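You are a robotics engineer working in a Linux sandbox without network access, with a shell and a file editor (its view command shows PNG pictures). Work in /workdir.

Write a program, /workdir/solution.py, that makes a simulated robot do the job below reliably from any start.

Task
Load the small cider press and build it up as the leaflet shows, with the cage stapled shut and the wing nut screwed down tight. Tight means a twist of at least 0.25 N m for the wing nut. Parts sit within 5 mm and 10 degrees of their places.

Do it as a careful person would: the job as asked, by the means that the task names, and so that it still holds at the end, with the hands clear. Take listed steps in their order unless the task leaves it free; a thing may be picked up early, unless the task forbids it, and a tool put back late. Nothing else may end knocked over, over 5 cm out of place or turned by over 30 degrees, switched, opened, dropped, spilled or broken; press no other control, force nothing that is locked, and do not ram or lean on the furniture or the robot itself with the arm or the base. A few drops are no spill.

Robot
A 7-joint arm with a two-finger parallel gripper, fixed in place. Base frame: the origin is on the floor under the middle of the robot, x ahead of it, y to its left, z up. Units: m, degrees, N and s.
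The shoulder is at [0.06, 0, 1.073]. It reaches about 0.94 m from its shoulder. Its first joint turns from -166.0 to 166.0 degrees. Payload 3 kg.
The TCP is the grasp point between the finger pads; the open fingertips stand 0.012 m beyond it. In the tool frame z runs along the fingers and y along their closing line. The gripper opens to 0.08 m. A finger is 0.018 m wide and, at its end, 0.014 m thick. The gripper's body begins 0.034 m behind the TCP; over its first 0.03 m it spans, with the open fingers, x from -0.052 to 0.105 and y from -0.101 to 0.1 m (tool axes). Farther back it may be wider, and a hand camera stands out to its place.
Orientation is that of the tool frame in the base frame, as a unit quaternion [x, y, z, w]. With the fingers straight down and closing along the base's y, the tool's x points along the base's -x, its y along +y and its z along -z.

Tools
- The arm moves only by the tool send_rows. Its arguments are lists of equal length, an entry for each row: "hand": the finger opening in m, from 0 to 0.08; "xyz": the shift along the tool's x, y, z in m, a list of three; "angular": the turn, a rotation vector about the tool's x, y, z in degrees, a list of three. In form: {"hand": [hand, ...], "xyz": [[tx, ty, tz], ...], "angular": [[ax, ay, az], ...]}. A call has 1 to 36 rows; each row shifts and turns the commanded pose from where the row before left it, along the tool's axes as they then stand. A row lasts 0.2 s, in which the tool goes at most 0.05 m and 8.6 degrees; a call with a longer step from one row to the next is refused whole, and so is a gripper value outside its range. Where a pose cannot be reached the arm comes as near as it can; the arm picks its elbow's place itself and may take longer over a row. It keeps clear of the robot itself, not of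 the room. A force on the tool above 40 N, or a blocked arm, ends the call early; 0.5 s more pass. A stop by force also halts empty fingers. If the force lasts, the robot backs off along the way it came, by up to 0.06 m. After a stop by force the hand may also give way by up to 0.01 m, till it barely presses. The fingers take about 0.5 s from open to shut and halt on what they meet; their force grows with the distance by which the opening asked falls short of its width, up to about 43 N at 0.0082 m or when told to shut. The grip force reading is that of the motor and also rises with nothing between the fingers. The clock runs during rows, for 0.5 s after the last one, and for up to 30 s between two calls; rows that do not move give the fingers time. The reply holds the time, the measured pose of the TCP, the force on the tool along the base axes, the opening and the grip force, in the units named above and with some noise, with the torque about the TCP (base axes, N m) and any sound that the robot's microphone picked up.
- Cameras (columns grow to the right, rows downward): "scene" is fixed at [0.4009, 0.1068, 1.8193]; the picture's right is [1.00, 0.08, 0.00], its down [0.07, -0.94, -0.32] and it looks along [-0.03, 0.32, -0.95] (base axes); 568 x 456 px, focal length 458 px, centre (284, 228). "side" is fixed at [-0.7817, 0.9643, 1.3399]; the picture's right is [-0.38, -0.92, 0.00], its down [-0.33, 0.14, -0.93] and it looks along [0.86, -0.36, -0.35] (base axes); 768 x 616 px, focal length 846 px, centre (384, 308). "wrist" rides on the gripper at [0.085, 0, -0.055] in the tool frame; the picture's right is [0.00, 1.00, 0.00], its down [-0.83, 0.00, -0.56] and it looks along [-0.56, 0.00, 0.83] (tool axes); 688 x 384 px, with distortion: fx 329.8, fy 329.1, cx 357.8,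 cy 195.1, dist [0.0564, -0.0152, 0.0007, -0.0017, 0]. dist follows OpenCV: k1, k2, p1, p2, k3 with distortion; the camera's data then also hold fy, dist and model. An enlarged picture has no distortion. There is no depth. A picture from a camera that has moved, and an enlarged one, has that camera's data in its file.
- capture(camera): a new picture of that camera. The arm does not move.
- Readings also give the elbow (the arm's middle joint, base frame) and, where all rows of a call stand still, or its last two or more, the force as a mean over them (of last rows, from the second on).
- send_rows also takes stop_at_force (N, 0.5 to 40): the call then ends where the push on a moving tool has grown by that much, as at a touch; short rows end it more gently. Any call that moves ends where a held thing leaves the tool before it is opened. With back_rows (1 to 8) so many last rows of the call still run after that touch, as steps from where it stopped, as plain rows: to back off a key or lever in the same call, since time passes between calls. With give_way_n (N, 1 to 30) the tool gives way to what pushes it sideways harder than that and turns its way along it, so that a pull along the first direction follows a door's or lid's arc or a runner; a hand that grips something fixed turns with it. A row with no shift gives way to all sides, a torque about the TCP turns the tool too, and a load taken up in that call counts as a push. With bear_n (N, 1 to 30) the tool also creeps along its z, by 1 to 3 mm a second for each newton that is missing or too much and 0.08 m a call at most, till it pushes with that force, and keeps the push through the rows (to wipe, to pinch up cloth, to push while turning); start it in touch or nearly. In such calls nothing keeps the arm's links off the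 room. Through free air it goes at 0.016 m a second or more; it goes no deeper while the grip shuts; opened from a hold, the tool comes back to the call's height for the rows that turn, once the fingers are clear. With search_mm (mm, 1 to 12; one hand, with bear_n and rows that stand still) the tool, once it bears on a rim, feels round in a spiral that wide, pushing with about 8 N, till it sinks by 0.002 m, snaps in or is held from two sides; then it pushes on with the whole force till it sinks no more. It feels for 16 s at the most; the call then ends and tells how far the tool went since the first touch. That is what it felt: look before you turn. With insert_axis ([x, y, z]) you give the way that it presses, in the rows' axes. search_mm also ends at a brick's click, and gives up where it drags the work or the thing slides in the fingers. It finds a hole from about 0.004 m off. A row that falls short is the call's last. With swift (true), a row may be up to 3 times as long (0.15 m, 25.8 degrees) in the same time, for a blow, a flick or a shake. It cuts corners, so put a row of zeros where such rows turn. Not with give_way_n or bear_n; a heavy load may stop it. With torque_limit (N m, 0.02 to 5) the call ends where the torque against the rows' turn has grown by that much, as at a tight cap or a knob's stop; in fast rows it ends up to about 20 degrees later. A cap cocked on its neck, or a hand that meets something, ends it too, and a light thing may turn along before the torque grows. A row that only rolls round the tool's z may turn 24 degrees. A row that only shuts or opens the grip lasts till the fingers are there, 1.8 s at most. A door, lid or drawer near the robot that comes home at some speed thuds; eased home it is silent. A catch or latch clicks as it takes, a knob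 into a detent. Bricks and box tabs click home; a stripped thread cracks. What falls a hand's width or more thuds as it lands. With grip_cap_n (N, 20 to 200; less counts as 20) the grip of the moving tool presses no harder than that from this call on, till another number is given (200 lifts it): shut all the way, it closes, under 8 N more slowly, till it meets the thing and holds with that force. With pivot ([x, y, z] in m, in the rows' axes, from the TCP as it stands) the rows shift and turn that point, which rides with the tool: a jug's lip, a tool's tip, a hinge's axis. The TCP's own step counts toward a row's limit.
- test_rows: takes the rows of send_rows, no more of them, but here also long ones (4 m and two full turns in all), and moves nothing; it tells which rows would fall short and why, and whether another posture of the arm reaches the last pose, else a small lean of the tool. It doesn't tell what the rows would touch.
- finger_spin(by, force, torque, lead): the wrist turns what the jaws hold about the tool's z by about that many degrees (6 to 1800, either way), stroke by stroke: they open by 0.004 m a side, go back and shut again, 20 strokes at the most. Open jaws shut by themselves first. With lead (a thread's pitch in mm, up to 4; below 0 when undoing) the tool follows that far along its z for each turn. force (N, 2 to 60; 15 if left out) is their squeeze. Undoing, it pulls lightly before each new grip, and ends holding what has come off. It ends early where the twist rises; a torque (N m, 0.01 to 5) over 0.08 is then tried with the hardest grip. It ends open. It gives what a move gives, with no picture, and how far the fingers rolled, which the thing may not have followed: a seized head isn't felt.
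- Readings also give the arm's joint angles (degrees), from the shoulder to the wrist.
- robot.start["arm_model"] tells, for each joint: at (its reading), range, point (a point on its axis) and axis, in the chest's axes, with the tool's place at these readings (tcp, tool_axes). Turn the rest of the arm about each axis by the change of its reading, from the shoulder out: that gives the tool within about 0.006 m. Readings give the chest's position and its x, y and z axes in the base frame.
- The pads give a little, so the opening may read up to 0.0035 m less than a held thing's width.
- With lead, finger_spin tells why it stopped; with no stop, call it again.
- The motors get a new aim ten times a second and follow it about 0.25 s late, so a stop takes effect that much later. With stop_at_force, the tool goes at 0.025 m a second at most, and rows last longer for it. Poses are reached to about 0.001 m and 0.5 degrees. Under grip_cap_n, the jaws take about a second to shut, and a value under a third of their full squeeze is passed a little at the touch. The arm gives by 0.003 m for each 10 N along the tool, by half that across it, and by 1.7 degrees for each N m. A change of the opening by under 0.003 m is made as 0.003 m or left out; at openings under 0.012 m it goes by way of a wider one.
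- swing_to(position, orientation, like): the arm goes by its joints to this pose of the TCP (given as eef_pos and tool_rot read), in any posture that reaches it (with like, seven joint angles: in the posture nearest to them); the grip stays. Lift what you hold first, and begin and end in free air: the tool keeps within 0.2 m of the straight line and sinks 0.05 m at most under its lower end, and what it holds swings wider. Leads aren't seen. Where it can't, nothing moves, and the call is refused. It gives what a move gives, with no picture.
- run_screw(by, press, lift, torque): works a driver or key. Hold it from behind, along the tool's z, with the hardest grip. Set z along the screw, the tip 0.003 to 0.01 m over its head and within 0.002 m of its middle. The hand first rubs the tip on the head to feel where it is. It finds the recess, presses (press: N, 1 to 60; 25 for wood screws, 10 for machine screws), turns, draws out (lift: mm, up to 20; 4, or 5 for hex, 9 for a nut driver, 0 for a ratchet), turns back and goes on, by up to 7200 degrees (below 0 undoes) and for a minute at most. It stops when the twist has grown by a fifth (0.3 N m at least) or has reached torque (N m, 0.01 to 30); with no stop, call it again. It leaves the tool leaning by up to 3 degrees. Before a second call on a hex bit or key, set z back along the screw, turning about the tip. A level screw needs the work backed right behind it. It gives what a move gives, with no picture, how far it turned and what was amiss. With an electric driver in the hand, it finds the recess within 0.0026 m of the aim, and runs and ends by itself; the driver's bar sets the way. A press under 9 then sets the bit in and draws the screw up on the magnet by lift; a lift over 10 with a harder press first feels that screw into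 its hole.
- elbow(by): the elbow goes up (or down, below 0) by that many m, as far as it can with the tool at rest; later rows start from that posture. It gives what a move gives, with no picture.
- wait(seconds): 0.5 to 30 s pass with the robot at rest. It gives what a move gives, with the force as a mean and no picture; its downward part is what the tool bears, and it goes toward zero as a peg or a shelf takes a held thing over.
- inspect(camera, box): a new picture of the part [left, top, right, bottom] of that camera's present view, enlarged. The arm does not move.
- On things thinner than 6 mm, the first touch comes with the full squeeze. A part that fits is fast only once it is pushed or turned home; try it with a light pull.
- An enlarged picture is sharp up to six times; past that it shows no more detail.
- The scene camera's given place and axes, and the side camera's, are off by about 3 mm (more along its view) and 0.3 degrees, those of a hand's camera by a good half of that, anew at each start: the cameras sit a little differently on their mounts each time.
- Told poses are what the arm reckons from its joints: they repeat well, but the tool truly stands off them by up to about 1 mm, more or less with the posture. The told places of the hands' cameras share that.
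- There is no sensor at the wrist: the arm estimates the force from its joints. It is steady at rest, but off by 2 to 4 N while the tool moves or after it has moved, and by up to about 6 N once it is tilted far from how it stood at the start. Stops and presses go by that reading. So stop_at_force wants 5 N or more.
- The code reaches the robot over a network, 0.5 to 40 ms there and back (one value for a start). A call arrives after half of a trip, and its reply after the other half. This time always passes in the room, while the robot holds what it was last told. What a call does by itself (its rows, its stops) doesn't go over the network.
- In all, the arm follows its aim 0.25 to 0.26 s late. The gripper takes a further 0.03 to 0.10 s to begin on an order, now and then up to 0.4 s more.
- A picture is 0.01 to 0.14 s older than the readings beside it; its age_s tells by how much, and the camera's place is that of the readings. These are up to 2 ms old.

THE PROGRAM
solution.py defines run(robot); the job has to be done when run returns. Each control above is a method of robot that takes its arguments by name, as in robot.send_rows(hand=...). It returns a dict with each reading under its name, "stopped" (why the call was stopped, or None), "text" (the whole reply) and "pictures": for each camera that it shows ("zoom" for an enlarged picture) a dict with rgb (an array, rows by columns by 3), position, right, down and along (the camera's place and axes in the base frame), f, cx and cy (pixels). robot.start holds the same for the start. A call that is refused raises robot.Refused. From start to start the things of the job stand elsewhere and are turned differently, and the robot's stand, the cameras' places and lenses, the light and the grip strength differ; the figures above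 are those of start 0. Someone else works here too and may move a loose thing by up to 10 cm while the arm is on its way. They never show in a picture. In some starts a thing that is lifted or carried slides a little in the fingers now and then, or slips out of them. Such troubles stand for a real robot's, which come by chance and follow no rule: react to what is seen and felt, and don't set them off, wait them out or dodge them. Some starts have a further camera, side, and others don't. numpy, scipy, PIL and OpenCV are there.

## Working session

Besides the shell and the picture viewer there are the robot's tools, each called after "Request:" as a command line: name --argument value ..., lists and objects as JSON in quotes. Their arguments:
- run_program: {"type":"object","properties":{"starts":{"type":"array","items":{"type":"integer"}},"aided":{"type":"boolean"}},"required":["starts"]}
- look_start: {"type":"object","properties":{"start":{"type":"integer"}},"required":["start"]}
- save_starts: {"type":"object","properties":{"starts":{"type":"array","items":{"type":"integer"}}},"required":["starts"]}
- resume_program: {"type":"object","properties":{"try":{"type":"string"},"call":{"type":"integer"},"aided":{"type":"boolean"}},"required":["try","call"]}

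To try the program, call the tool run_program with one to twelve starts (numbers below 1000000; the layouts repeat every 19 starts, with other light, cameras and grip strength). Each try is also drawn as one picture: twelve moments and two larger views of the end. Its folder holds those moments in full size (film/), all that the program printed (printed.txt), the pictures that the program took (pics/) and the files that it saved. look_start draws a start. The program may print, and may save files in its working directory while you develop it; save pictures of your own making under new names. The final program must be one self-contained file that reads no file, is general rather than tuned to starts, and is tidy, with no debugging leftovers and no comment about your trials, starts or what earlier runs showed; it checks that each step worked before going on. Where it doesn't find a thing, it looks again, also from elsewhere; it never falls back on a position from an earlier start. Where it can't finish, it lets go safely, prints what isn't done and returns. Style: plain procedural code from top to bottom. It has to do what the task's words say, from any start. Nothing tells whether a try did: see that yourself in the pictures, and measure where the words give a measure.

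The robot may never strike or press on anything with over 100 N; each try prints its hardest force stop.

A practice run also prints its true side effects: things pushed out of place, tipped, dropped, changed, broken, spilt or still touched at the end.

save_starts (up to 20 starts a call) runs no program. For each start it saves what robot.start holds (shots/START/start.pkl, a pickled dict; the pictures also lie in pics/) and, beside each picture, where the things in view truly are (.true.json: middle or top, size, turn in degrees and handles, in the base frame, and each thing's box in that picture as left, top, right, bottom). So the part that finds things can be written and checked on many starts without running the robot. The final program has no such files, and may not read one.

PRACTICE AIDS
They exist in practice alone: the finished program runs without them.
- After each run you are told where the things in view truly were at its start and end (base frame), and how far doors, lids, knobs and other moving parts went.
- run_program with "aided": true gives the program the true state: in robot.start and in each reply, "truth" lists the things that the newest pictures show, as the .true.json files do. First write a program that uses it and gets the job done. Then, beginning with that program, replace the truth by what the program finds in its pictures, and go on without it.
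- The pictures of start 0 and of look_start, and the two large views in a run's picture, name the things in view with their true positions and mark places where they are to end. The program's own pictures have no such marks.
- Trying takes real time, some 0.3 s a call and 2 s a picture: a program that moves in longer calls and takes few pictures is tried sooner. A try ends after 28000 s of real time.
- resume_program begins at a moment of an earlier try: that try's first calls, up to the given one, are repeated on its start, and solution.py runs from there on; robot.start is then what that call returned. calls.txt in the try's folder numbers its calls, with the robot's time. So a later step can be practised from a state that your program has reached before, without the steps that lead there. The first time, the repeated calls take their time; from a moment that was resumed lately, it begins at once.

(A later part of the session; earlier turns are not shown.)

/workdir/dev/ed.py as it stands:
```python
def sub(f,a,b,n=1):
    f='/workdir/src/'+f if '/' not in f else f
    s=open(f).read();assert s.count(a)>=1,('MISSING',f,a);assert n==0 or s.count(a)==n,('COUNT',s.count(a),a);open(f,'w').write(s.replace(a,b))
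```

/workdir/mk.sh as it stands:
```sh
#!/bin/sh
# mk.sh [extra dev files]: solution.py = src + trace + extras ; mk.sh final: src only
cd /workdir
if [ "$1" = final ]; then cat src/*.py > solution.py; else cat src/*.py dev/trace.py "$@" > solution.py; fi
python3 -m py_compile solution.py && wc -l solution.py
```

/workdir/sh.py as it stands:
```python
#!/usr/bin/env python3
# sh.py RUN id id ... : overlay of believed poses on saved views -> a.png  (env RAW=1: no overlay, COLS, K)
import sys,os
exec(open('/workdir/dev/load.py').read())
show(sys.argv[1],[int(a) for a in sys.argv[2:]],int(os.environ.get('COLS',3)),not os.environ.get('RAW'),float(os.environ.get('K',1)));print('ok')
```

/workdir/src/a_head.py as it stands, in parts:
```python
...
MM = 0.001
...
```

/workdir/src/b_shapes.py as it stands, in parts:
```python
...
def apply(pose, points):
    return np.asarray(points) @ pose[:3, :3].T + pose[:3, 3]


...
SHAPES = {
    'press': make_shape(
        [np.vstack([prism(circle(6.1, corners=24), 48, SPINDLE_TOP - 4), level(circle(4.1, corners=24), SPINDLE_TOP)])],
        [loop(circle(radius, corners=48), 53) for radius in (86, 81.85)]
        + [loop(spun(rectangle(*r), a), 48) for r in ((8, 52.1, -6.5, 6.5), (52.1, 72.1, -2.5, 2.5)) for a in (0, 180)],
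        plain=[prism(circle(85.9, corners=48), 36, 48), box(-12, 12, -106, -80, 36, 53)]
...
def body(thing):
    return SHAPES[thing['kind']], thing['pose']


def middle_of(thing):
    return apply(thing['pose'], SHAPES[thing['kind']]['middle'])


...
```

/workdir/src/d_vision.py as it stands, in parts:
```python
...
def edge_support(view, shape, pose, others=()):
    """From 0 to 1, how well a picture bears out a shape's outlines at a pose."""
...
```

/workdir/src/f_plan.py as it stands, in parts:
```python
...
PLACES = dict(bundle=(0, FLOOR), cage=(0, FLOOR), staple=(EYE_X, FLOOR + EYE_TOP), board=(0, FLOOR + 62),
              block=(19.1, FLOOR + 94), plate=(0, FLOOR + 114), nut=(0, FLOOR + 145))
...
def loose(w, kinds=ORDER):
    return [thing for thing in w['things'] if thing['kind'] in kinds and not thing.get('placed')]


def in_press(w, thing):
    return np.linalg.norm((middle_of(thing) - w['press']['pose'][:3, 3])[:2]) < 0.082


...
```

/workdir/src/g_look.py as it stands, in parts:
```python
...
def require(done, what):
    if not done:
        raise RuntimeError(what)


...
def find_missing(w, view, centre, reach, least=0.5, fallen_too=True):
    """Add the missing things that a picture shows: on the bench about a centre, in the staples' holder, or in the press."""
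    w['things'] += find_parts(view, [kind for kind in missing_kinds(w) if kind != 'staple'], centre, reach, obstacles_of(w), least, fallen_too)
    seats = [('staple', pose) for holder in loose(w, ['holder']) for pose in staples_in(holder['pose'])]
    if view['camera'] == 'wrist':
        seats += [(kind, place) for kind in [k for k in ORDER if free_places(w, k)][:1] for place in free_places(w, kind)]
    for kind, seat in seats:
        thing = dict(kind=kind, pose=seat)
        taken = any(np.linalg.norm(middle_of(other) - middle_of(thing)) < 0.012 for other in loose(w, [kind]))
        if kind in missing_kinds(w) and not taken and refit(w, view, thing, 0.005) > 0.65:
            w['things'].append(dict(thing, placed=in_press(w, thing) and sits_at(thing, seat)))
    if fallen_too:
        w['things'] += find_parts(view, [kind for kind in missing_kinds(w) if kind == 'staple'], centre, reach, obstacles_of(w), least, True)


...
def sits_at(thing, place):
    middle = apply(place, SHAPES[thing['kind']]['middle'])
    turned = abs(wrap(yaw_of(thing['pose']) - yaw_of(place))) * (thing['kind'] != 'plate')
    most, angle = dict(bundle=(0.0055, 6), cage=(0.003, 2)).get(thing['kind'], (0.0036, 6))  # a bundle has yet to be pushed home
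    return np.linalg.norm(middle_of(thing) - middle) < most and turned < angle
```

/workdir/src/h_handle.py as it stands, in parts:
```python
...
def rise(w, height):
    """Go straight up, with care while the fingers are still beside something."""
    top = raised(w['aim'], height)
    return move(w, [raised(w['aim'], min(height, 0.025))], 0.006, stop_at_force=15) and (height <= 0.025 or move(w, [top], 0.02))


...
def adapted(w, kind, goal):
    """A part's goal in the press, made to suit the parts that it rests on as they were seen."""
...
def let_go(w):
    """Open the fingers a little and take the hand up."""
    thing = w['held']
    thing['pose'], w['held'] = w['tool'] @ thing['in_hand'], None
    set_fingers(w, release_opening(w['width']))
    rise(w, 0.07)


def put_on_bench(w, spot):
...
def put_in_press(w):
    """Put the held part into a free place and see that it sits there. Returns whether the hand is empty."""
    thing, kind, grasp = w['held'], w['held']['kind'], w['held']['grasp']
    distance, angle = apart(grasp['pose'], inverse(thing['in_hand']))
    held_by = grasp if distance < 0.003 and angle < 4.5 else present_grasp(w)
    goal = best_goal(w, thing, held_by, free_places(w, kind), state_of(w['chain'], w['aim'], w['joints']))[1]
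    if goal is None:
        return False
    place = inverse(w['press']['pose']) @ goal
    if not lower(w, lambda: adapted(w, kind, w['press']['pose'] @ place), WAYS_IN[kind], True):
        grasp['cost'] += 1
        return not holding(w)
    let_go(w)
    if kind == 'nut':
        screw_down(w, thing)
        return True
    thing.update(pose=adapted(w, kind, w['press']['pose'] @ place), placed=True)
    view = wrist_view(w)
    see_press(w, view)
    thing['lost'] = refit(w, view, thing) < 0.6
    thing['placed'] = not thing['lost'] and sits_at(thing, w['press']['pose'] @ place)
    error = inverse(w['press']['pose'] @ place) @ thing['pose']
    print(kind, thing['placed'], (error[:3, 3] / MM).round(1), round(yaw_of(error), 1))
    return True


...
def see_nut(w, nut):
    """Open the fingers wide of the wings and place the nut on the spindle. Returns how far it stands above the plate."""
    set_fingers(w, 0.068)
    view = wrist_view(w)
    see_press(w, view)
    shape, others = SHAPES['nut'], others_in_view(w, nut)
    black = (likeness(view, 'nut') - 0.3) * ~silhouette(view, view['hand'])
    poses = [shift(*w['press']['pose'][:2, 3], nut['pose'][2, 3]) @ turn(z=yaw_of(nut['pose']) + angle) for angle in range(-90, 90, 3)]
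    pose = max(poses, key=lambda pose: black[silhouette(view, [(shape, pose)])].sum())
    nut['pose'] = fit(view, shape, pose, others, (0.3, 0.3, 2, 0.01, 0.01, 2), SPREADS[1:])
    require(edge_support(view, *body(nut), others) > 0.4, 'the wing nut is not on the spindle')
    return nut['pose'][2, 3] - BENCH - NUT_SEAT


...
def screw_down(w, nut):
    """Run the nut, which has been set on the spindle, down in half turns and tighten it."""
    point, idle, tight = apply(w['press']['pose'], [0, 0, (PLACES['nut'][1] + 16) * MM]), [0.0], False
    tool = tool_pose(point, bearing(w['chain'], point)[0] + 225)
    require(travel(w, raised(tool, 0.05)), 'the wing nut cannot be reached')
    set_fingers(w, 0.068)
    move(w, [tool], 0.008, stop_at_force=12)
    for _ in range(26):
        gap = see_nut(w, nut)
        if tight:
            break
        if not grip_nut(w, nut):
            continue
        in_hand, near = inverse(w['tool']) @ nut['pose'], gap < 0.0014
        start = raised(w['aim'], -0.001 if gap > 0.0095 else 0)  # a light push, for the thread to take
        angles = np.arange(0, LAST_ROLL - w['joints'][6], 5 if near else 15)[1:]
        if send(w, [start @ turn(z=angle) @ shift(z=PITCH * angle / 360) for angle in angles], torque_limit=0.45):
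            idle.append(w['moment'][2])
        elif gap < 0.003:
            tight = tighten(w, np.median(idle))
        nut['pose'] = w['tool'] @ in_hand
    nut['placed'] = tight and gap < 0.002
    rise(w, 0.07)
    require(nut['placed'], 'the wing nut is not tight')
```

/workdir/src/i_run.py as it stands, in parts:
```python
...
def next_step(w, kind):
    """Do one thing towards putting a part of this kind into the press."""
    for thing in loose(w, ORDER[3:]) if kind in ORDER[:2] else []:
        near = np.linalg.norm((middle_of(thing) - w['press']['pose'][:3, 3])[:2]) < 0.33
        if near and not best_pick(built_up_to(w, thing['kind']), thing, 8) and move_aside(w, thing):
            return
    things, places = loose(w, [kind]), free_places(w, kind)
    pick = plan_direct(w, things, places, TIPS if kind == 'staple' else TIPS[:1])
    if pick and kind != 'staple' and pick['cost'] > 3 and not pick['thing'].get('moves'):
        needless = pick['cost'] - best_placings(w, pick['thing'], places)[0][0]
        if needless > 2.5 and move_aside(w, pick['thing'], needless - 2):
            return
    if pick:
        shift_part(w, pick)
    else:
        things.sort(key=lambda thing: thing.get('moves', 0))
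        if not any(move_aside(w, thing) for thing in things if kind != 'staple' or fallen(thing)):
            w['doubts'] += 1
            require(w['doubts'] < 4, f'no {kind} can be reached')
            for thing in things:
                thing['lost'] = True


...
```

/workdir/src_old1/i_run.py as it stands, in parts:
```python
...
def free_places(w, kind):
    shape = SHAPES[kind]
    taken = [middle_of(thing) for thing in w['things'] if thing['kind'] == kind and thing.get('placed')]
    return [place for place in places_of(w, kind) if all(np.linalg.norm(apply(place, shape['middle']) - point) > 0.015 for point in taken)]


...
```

```bash
cd /workdir && sed -n '/^\[355 /,$p' runs/023_start8/log.txt | head -32 | cut -c1-170; RAW=1 python3 sh.py 031 1 2 3
```

```text
[355 707s] press v88 ['[ 0.  -0.1 -0. ] [-0.  0. -0.]']
[355 707s] refit v88 plate 0.79 [ 0.5 -0.7  0. ] [ 0.  -0.  -0.3]
[355 707s] PRINT plate True [ 0.5 -0.7  0. ] -0.3
[355 707s] == pick nut [0.561, -0.422, 0.755] at [ 0.  0. 16.] lean 0 skew (0, 0) cost 0.2 aside [0. 0. 0.] t 565.8
[356 710s]   . 17 rows err [ 1.5 -0.9 -0.3] 0.3 z 85.7 F [-0.1  0.7 -1.7] M [-0.3   0.    0.07] w 0.0321 q [-13  42 -30 101  29  44  70]
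[357 711s]   . 1 rows err [ 1.4 -0.9 -0.3] 0.3 z 85.7 F [-0.18  0.74 -1.61] M [-0.31 -0.01  0.07] w 0.0401 q [-13  42 -30 101  29  44  70]
[358 712s] refit v89 nut 0.86 [ 0.9 -1.6 -0. ] [ 0.   0.  -1.3]
[359 714s]   . 10 rows err [ 1.9 -1.2 -0.6] 0.5 z 43.4 F [-2.2 -0.8  0.6] M [-0.12 -0.13  0.09] w 0.0401 q [-15  47 -27  99  31  41  70]
[360 714s] refit v90 nut 0.86 [ 0.2 -0.  -0. ] [0. 0. 1.]
[361 716s]   . 6 rows err [ 2.1 -1.3 -1. ] 0.1 z 15.0 F [-1.4  1.2  0.3] M [-0.3  -0.13  0.08] w 0.0401 q [-16  51 -26  98  32  39  69]
[362 717s]   . 2 rows err [ 0.6  0.  -0.1] 0.1 z 15.9 F [-1.6  0.9  0.2] M [-0.13 -0.13 -0.09] w 0.0401 q [-16  50 -26  98  32  39  69]
[363 717s]   . 2 rows err [-0.3 -0.7 -0.2] 0.1 z 15.8 F [-2.   0.5 -0.4] M [-0.02 -0.27  0.03] w 0.0401 q [-16  50 -26  98  32  39  69]
[364 719s]   . 1 rows err [-0.1 -0.7 -0.1] 0.2 z 15.9 F [-1.95  0.38 -0.37] M [ 0.   -0.26  0.01] w 0.0257 q [-16  50 -26  98  32  39  69]
[365 721s]   . 7 rows err [-0.5  0.4  0.2] 0.1 z 49.2 F [-0.2  0.8 -1.4] M [-0.38  0.02  0.03] w 0.0257 q [-15  46 -28 100  31  41  69]
[366 722s] hold v91 True [-0.1  0.3 -0.1] [ 0.4 -0.   0.6] 0.89 w 0.0257
[367 728s]   ! send_rows {} ['heard: thud', 'stopped in row 16: the held thing left the tool']
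[367 728s]   . 22 rows err [-32.2 -92.    4.3] 21.3 z 231.1 F [-1.7  0.  -1.5] M [-0.18 -0.26 -0.1 ] w 0.0 q [  7  18 -17 111   6  52  38]
[367 728s] travel failed [  7.2  18.1 -16.8 110.7   6.5  51.9  38.2] [-17.7 -95.8  -5.1] [ 0.4 -0.3 21.3]
[368 729s]   . 1 rows err [ 0.   0.1 -0.1] 0.1 z 231.0 F [-1.51 -1.21 -1.38] M [-0.06 -0.12 -0.05] w 0.0299 q [  7  18 -17 111   6  52  38]
[368 729s] == look round ['nut'] t 586.2
[369 729s]   . 2 rows err [-0.2 -0.1  0.1] 0.1 z 241.2 F [-1.9  0.4 -1.4] M [-0.22 -0.2  -0.12] w 0.0299 q [  7  17 -17 110   6  53  38]
[370 731s]   . 6 rows err [ 0.2 -0.1 -0.3] 0.2 z 222.9 F [-1.6 -0.4  1. ] M [-0.09 -0.2  -0.31] w 0.0299 q [  2  21 -11 104   4  70  -3]
[371 731s] found v92 [('nut', [0.707, -0.101, 0.755], 91, None)]
[371 734s] PRINT Not done: no nut can be reached. Still to be fitted: nut.
[372 736s]   . 5 rows err [ 0.3 -0.3 -0.1] 0.3 z 248.1 F [-2.4 -0.3 -0.1] M [-0.21 -0.31 -0.4 ] w 0.0299 q [  2  20 -11 102   4  73  -2]
[373 737s]   . 3 rows err [-0.5  0.1 -0.9] 0.3 z 299.1 F [-1.3  0.8 -0.9] M [-0.14 -0.07 -0.03] w 0.0299 q [  2  17 -11  99   3  80  -2]
[373 737s] end 594.1
ok
```

View /workdir/a.png

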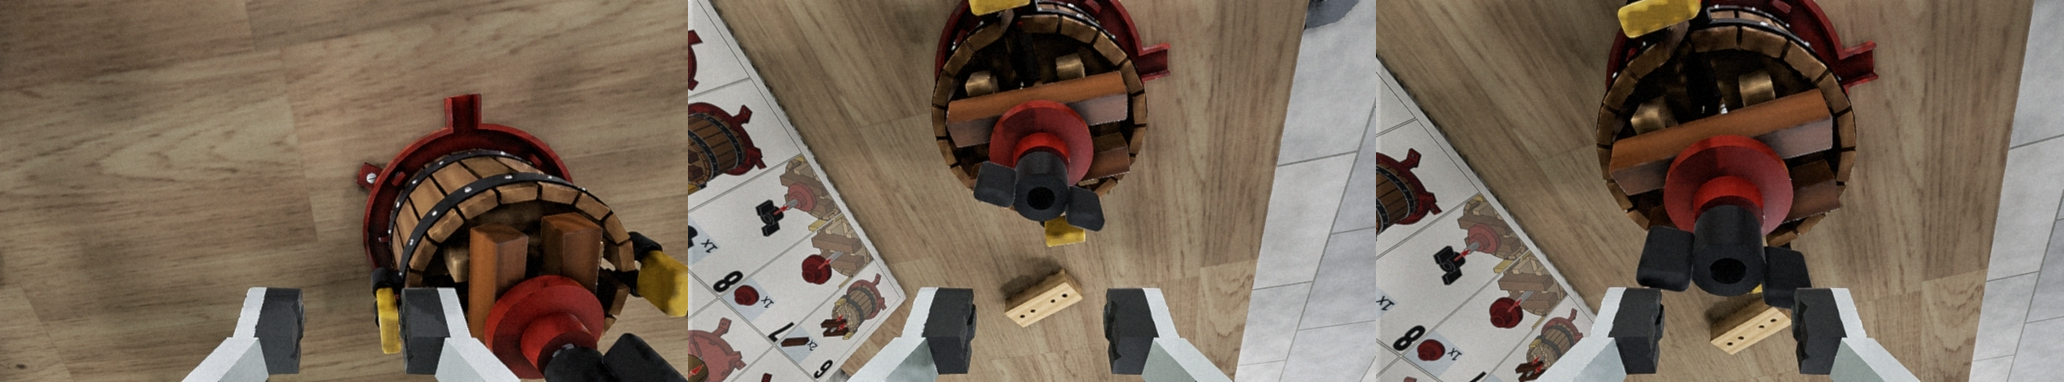

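```bash
cd /workdir && sed -n 1,8p runs/031_start8/log.txt | cut -c1-170; sed -n '365,372p' runs/031_start8/calls.txt | cut -c1-200; echo; sed -n '365,372p' runs/023_start8/calls.txt | cut -c1-200
```

```text
[368 415s] == look round ['nut'] t None
[369 416s]   . 2 rows err [30.2 92.8  1.9] 21.6 z 243.0 F [-2.8  1.5 -0.2] M [-0.41 -0.24 -0.05] w 0.0296 q [ 13  21 -14 105   6  55  25]
[370 417s]   . 4 rows err [-0.6  0.3 -0.1] 0.3 z 223.1 F [-0.8 -0.1  0.1] M [-0.11 -0.03 -0.28] w 0.0296 q [  4  21 -14 104   5  70  -4]
[371 419s] refit v1 nut 0.77 [1.  0.8 0. ] [  0.   0. -13.]
[371 419s] found v1 [('nut', [0.701, 0.0, 0.944], -103, np.False_)]
[371 419s] == pick nut [0.701, 0.0, 0.944] at [ 0.  0. 16.] lean 0 skew (0, 0) cost 0.0 aside [0. 0. 0.] t 589.3
[372 423s]   . 11 rows err [0.1 0.1 0. ] 0.4 z 275.0 F [-1.2  0.5 -1.1] M [-0.24 -0.29 -0.07] w 0.0296 q [  0  19   0 102   0  60 -77]
[373 423s]   . 1 rows err [-0.  -0.1 -0.1] 0.4 z 274.9 F [-1.12  0.59  0.  ] M [-0.24 -0.28 -0.01] w 0.0394 q [  0  19   0 102   0  60 -77]
365 580.2 s send_rows
366 580.3 s inspect
367 585.8 s send_rows
368 587.0 s send_rows
369 587.9 s send_rows
370 589.3 s send_rows
371 589.4 s inspect
372 593.4 s send_rows

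365 581.1 s send_rows
366 581.1 s inspect
367 585.3 s send_rows
368 586.2 s send_rows
369 587.1 s send_rows
370 589.1 s send_rows
371 589.1 s inspect
372 593.0 s send_rows
```

```bash
cd /workdir && python3 - <<'E'
import sys; sys.path.insert(0,'dev')
from ed import sub
sub('src/h_handle.py','''    if kind == 'nut':
        screw_down(w, thing)
        return True
    thing.update(pose=adapted(w, kind, w['press']['pose'] @ place), placed=True)
    view''','''    thing.update(pose=adapted(w, kind, w['press']['pose'] @ place), placed=kind != 'nut')
    if kind == 'nut':
        return True
    view''')
sub('src/h_handle.py','''    require(edge_support(view, *body(nut), others) > 0.4, 'the wing nut is not on the spindle')
''','''    nut['lost'] = edge_support(view, *body(nut), others) < 0.4
''')
sub('src/h_handle.py','''        if tight:
            break
''','''        if tight or nut['lost']:
            break
''')
sub('src/h_handle.py','''    rise(w, 0.07)
    require(nut['placed'], 'the wing nut is not tight')
''','''    rise(w, 0.07)
    require(nut['placed'] or nut['lost'], 'the wing nut is not tight')
''')
sub('src/h_handle.py',"""    nut['placed'] = tight and gap < 0.002
""","""    nut['placed'] = tight and gap < 0.002 and not nut['lost']
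""")
sub('src/h_handle.py','''    point, idle, tight = apply(w['press']['pose'], [0, 0, (PLACES['nut'][1] + 16) * MM]), [0.0], False''',
'''    point, idle, tight = apply(nut['pose'], [0, 0, 0.016]), [0.0], False''')
sub('src/g_look.py',"placed=in_press(w, thing) and sits_at(thing, seat)))","placed=kind != 'nut' and in_press(w, thing) and sits_at(thing, seat)))")
sub('src/i_run.py','''    things, places = loose(w, [kind]), free_places(w, kind)
''','''    things, places = loose(w, [kind]), free_places(w, kind)
    if kind == 'nut' and np.linalg.norm(middle_of(things[0]) - apply(places[0], SHAPES['nut']['middle'])) < 0.012:
        screw_down(w, things[0])
        return
''')
E
./mk.sh
```

```text
1942 solution.py
```

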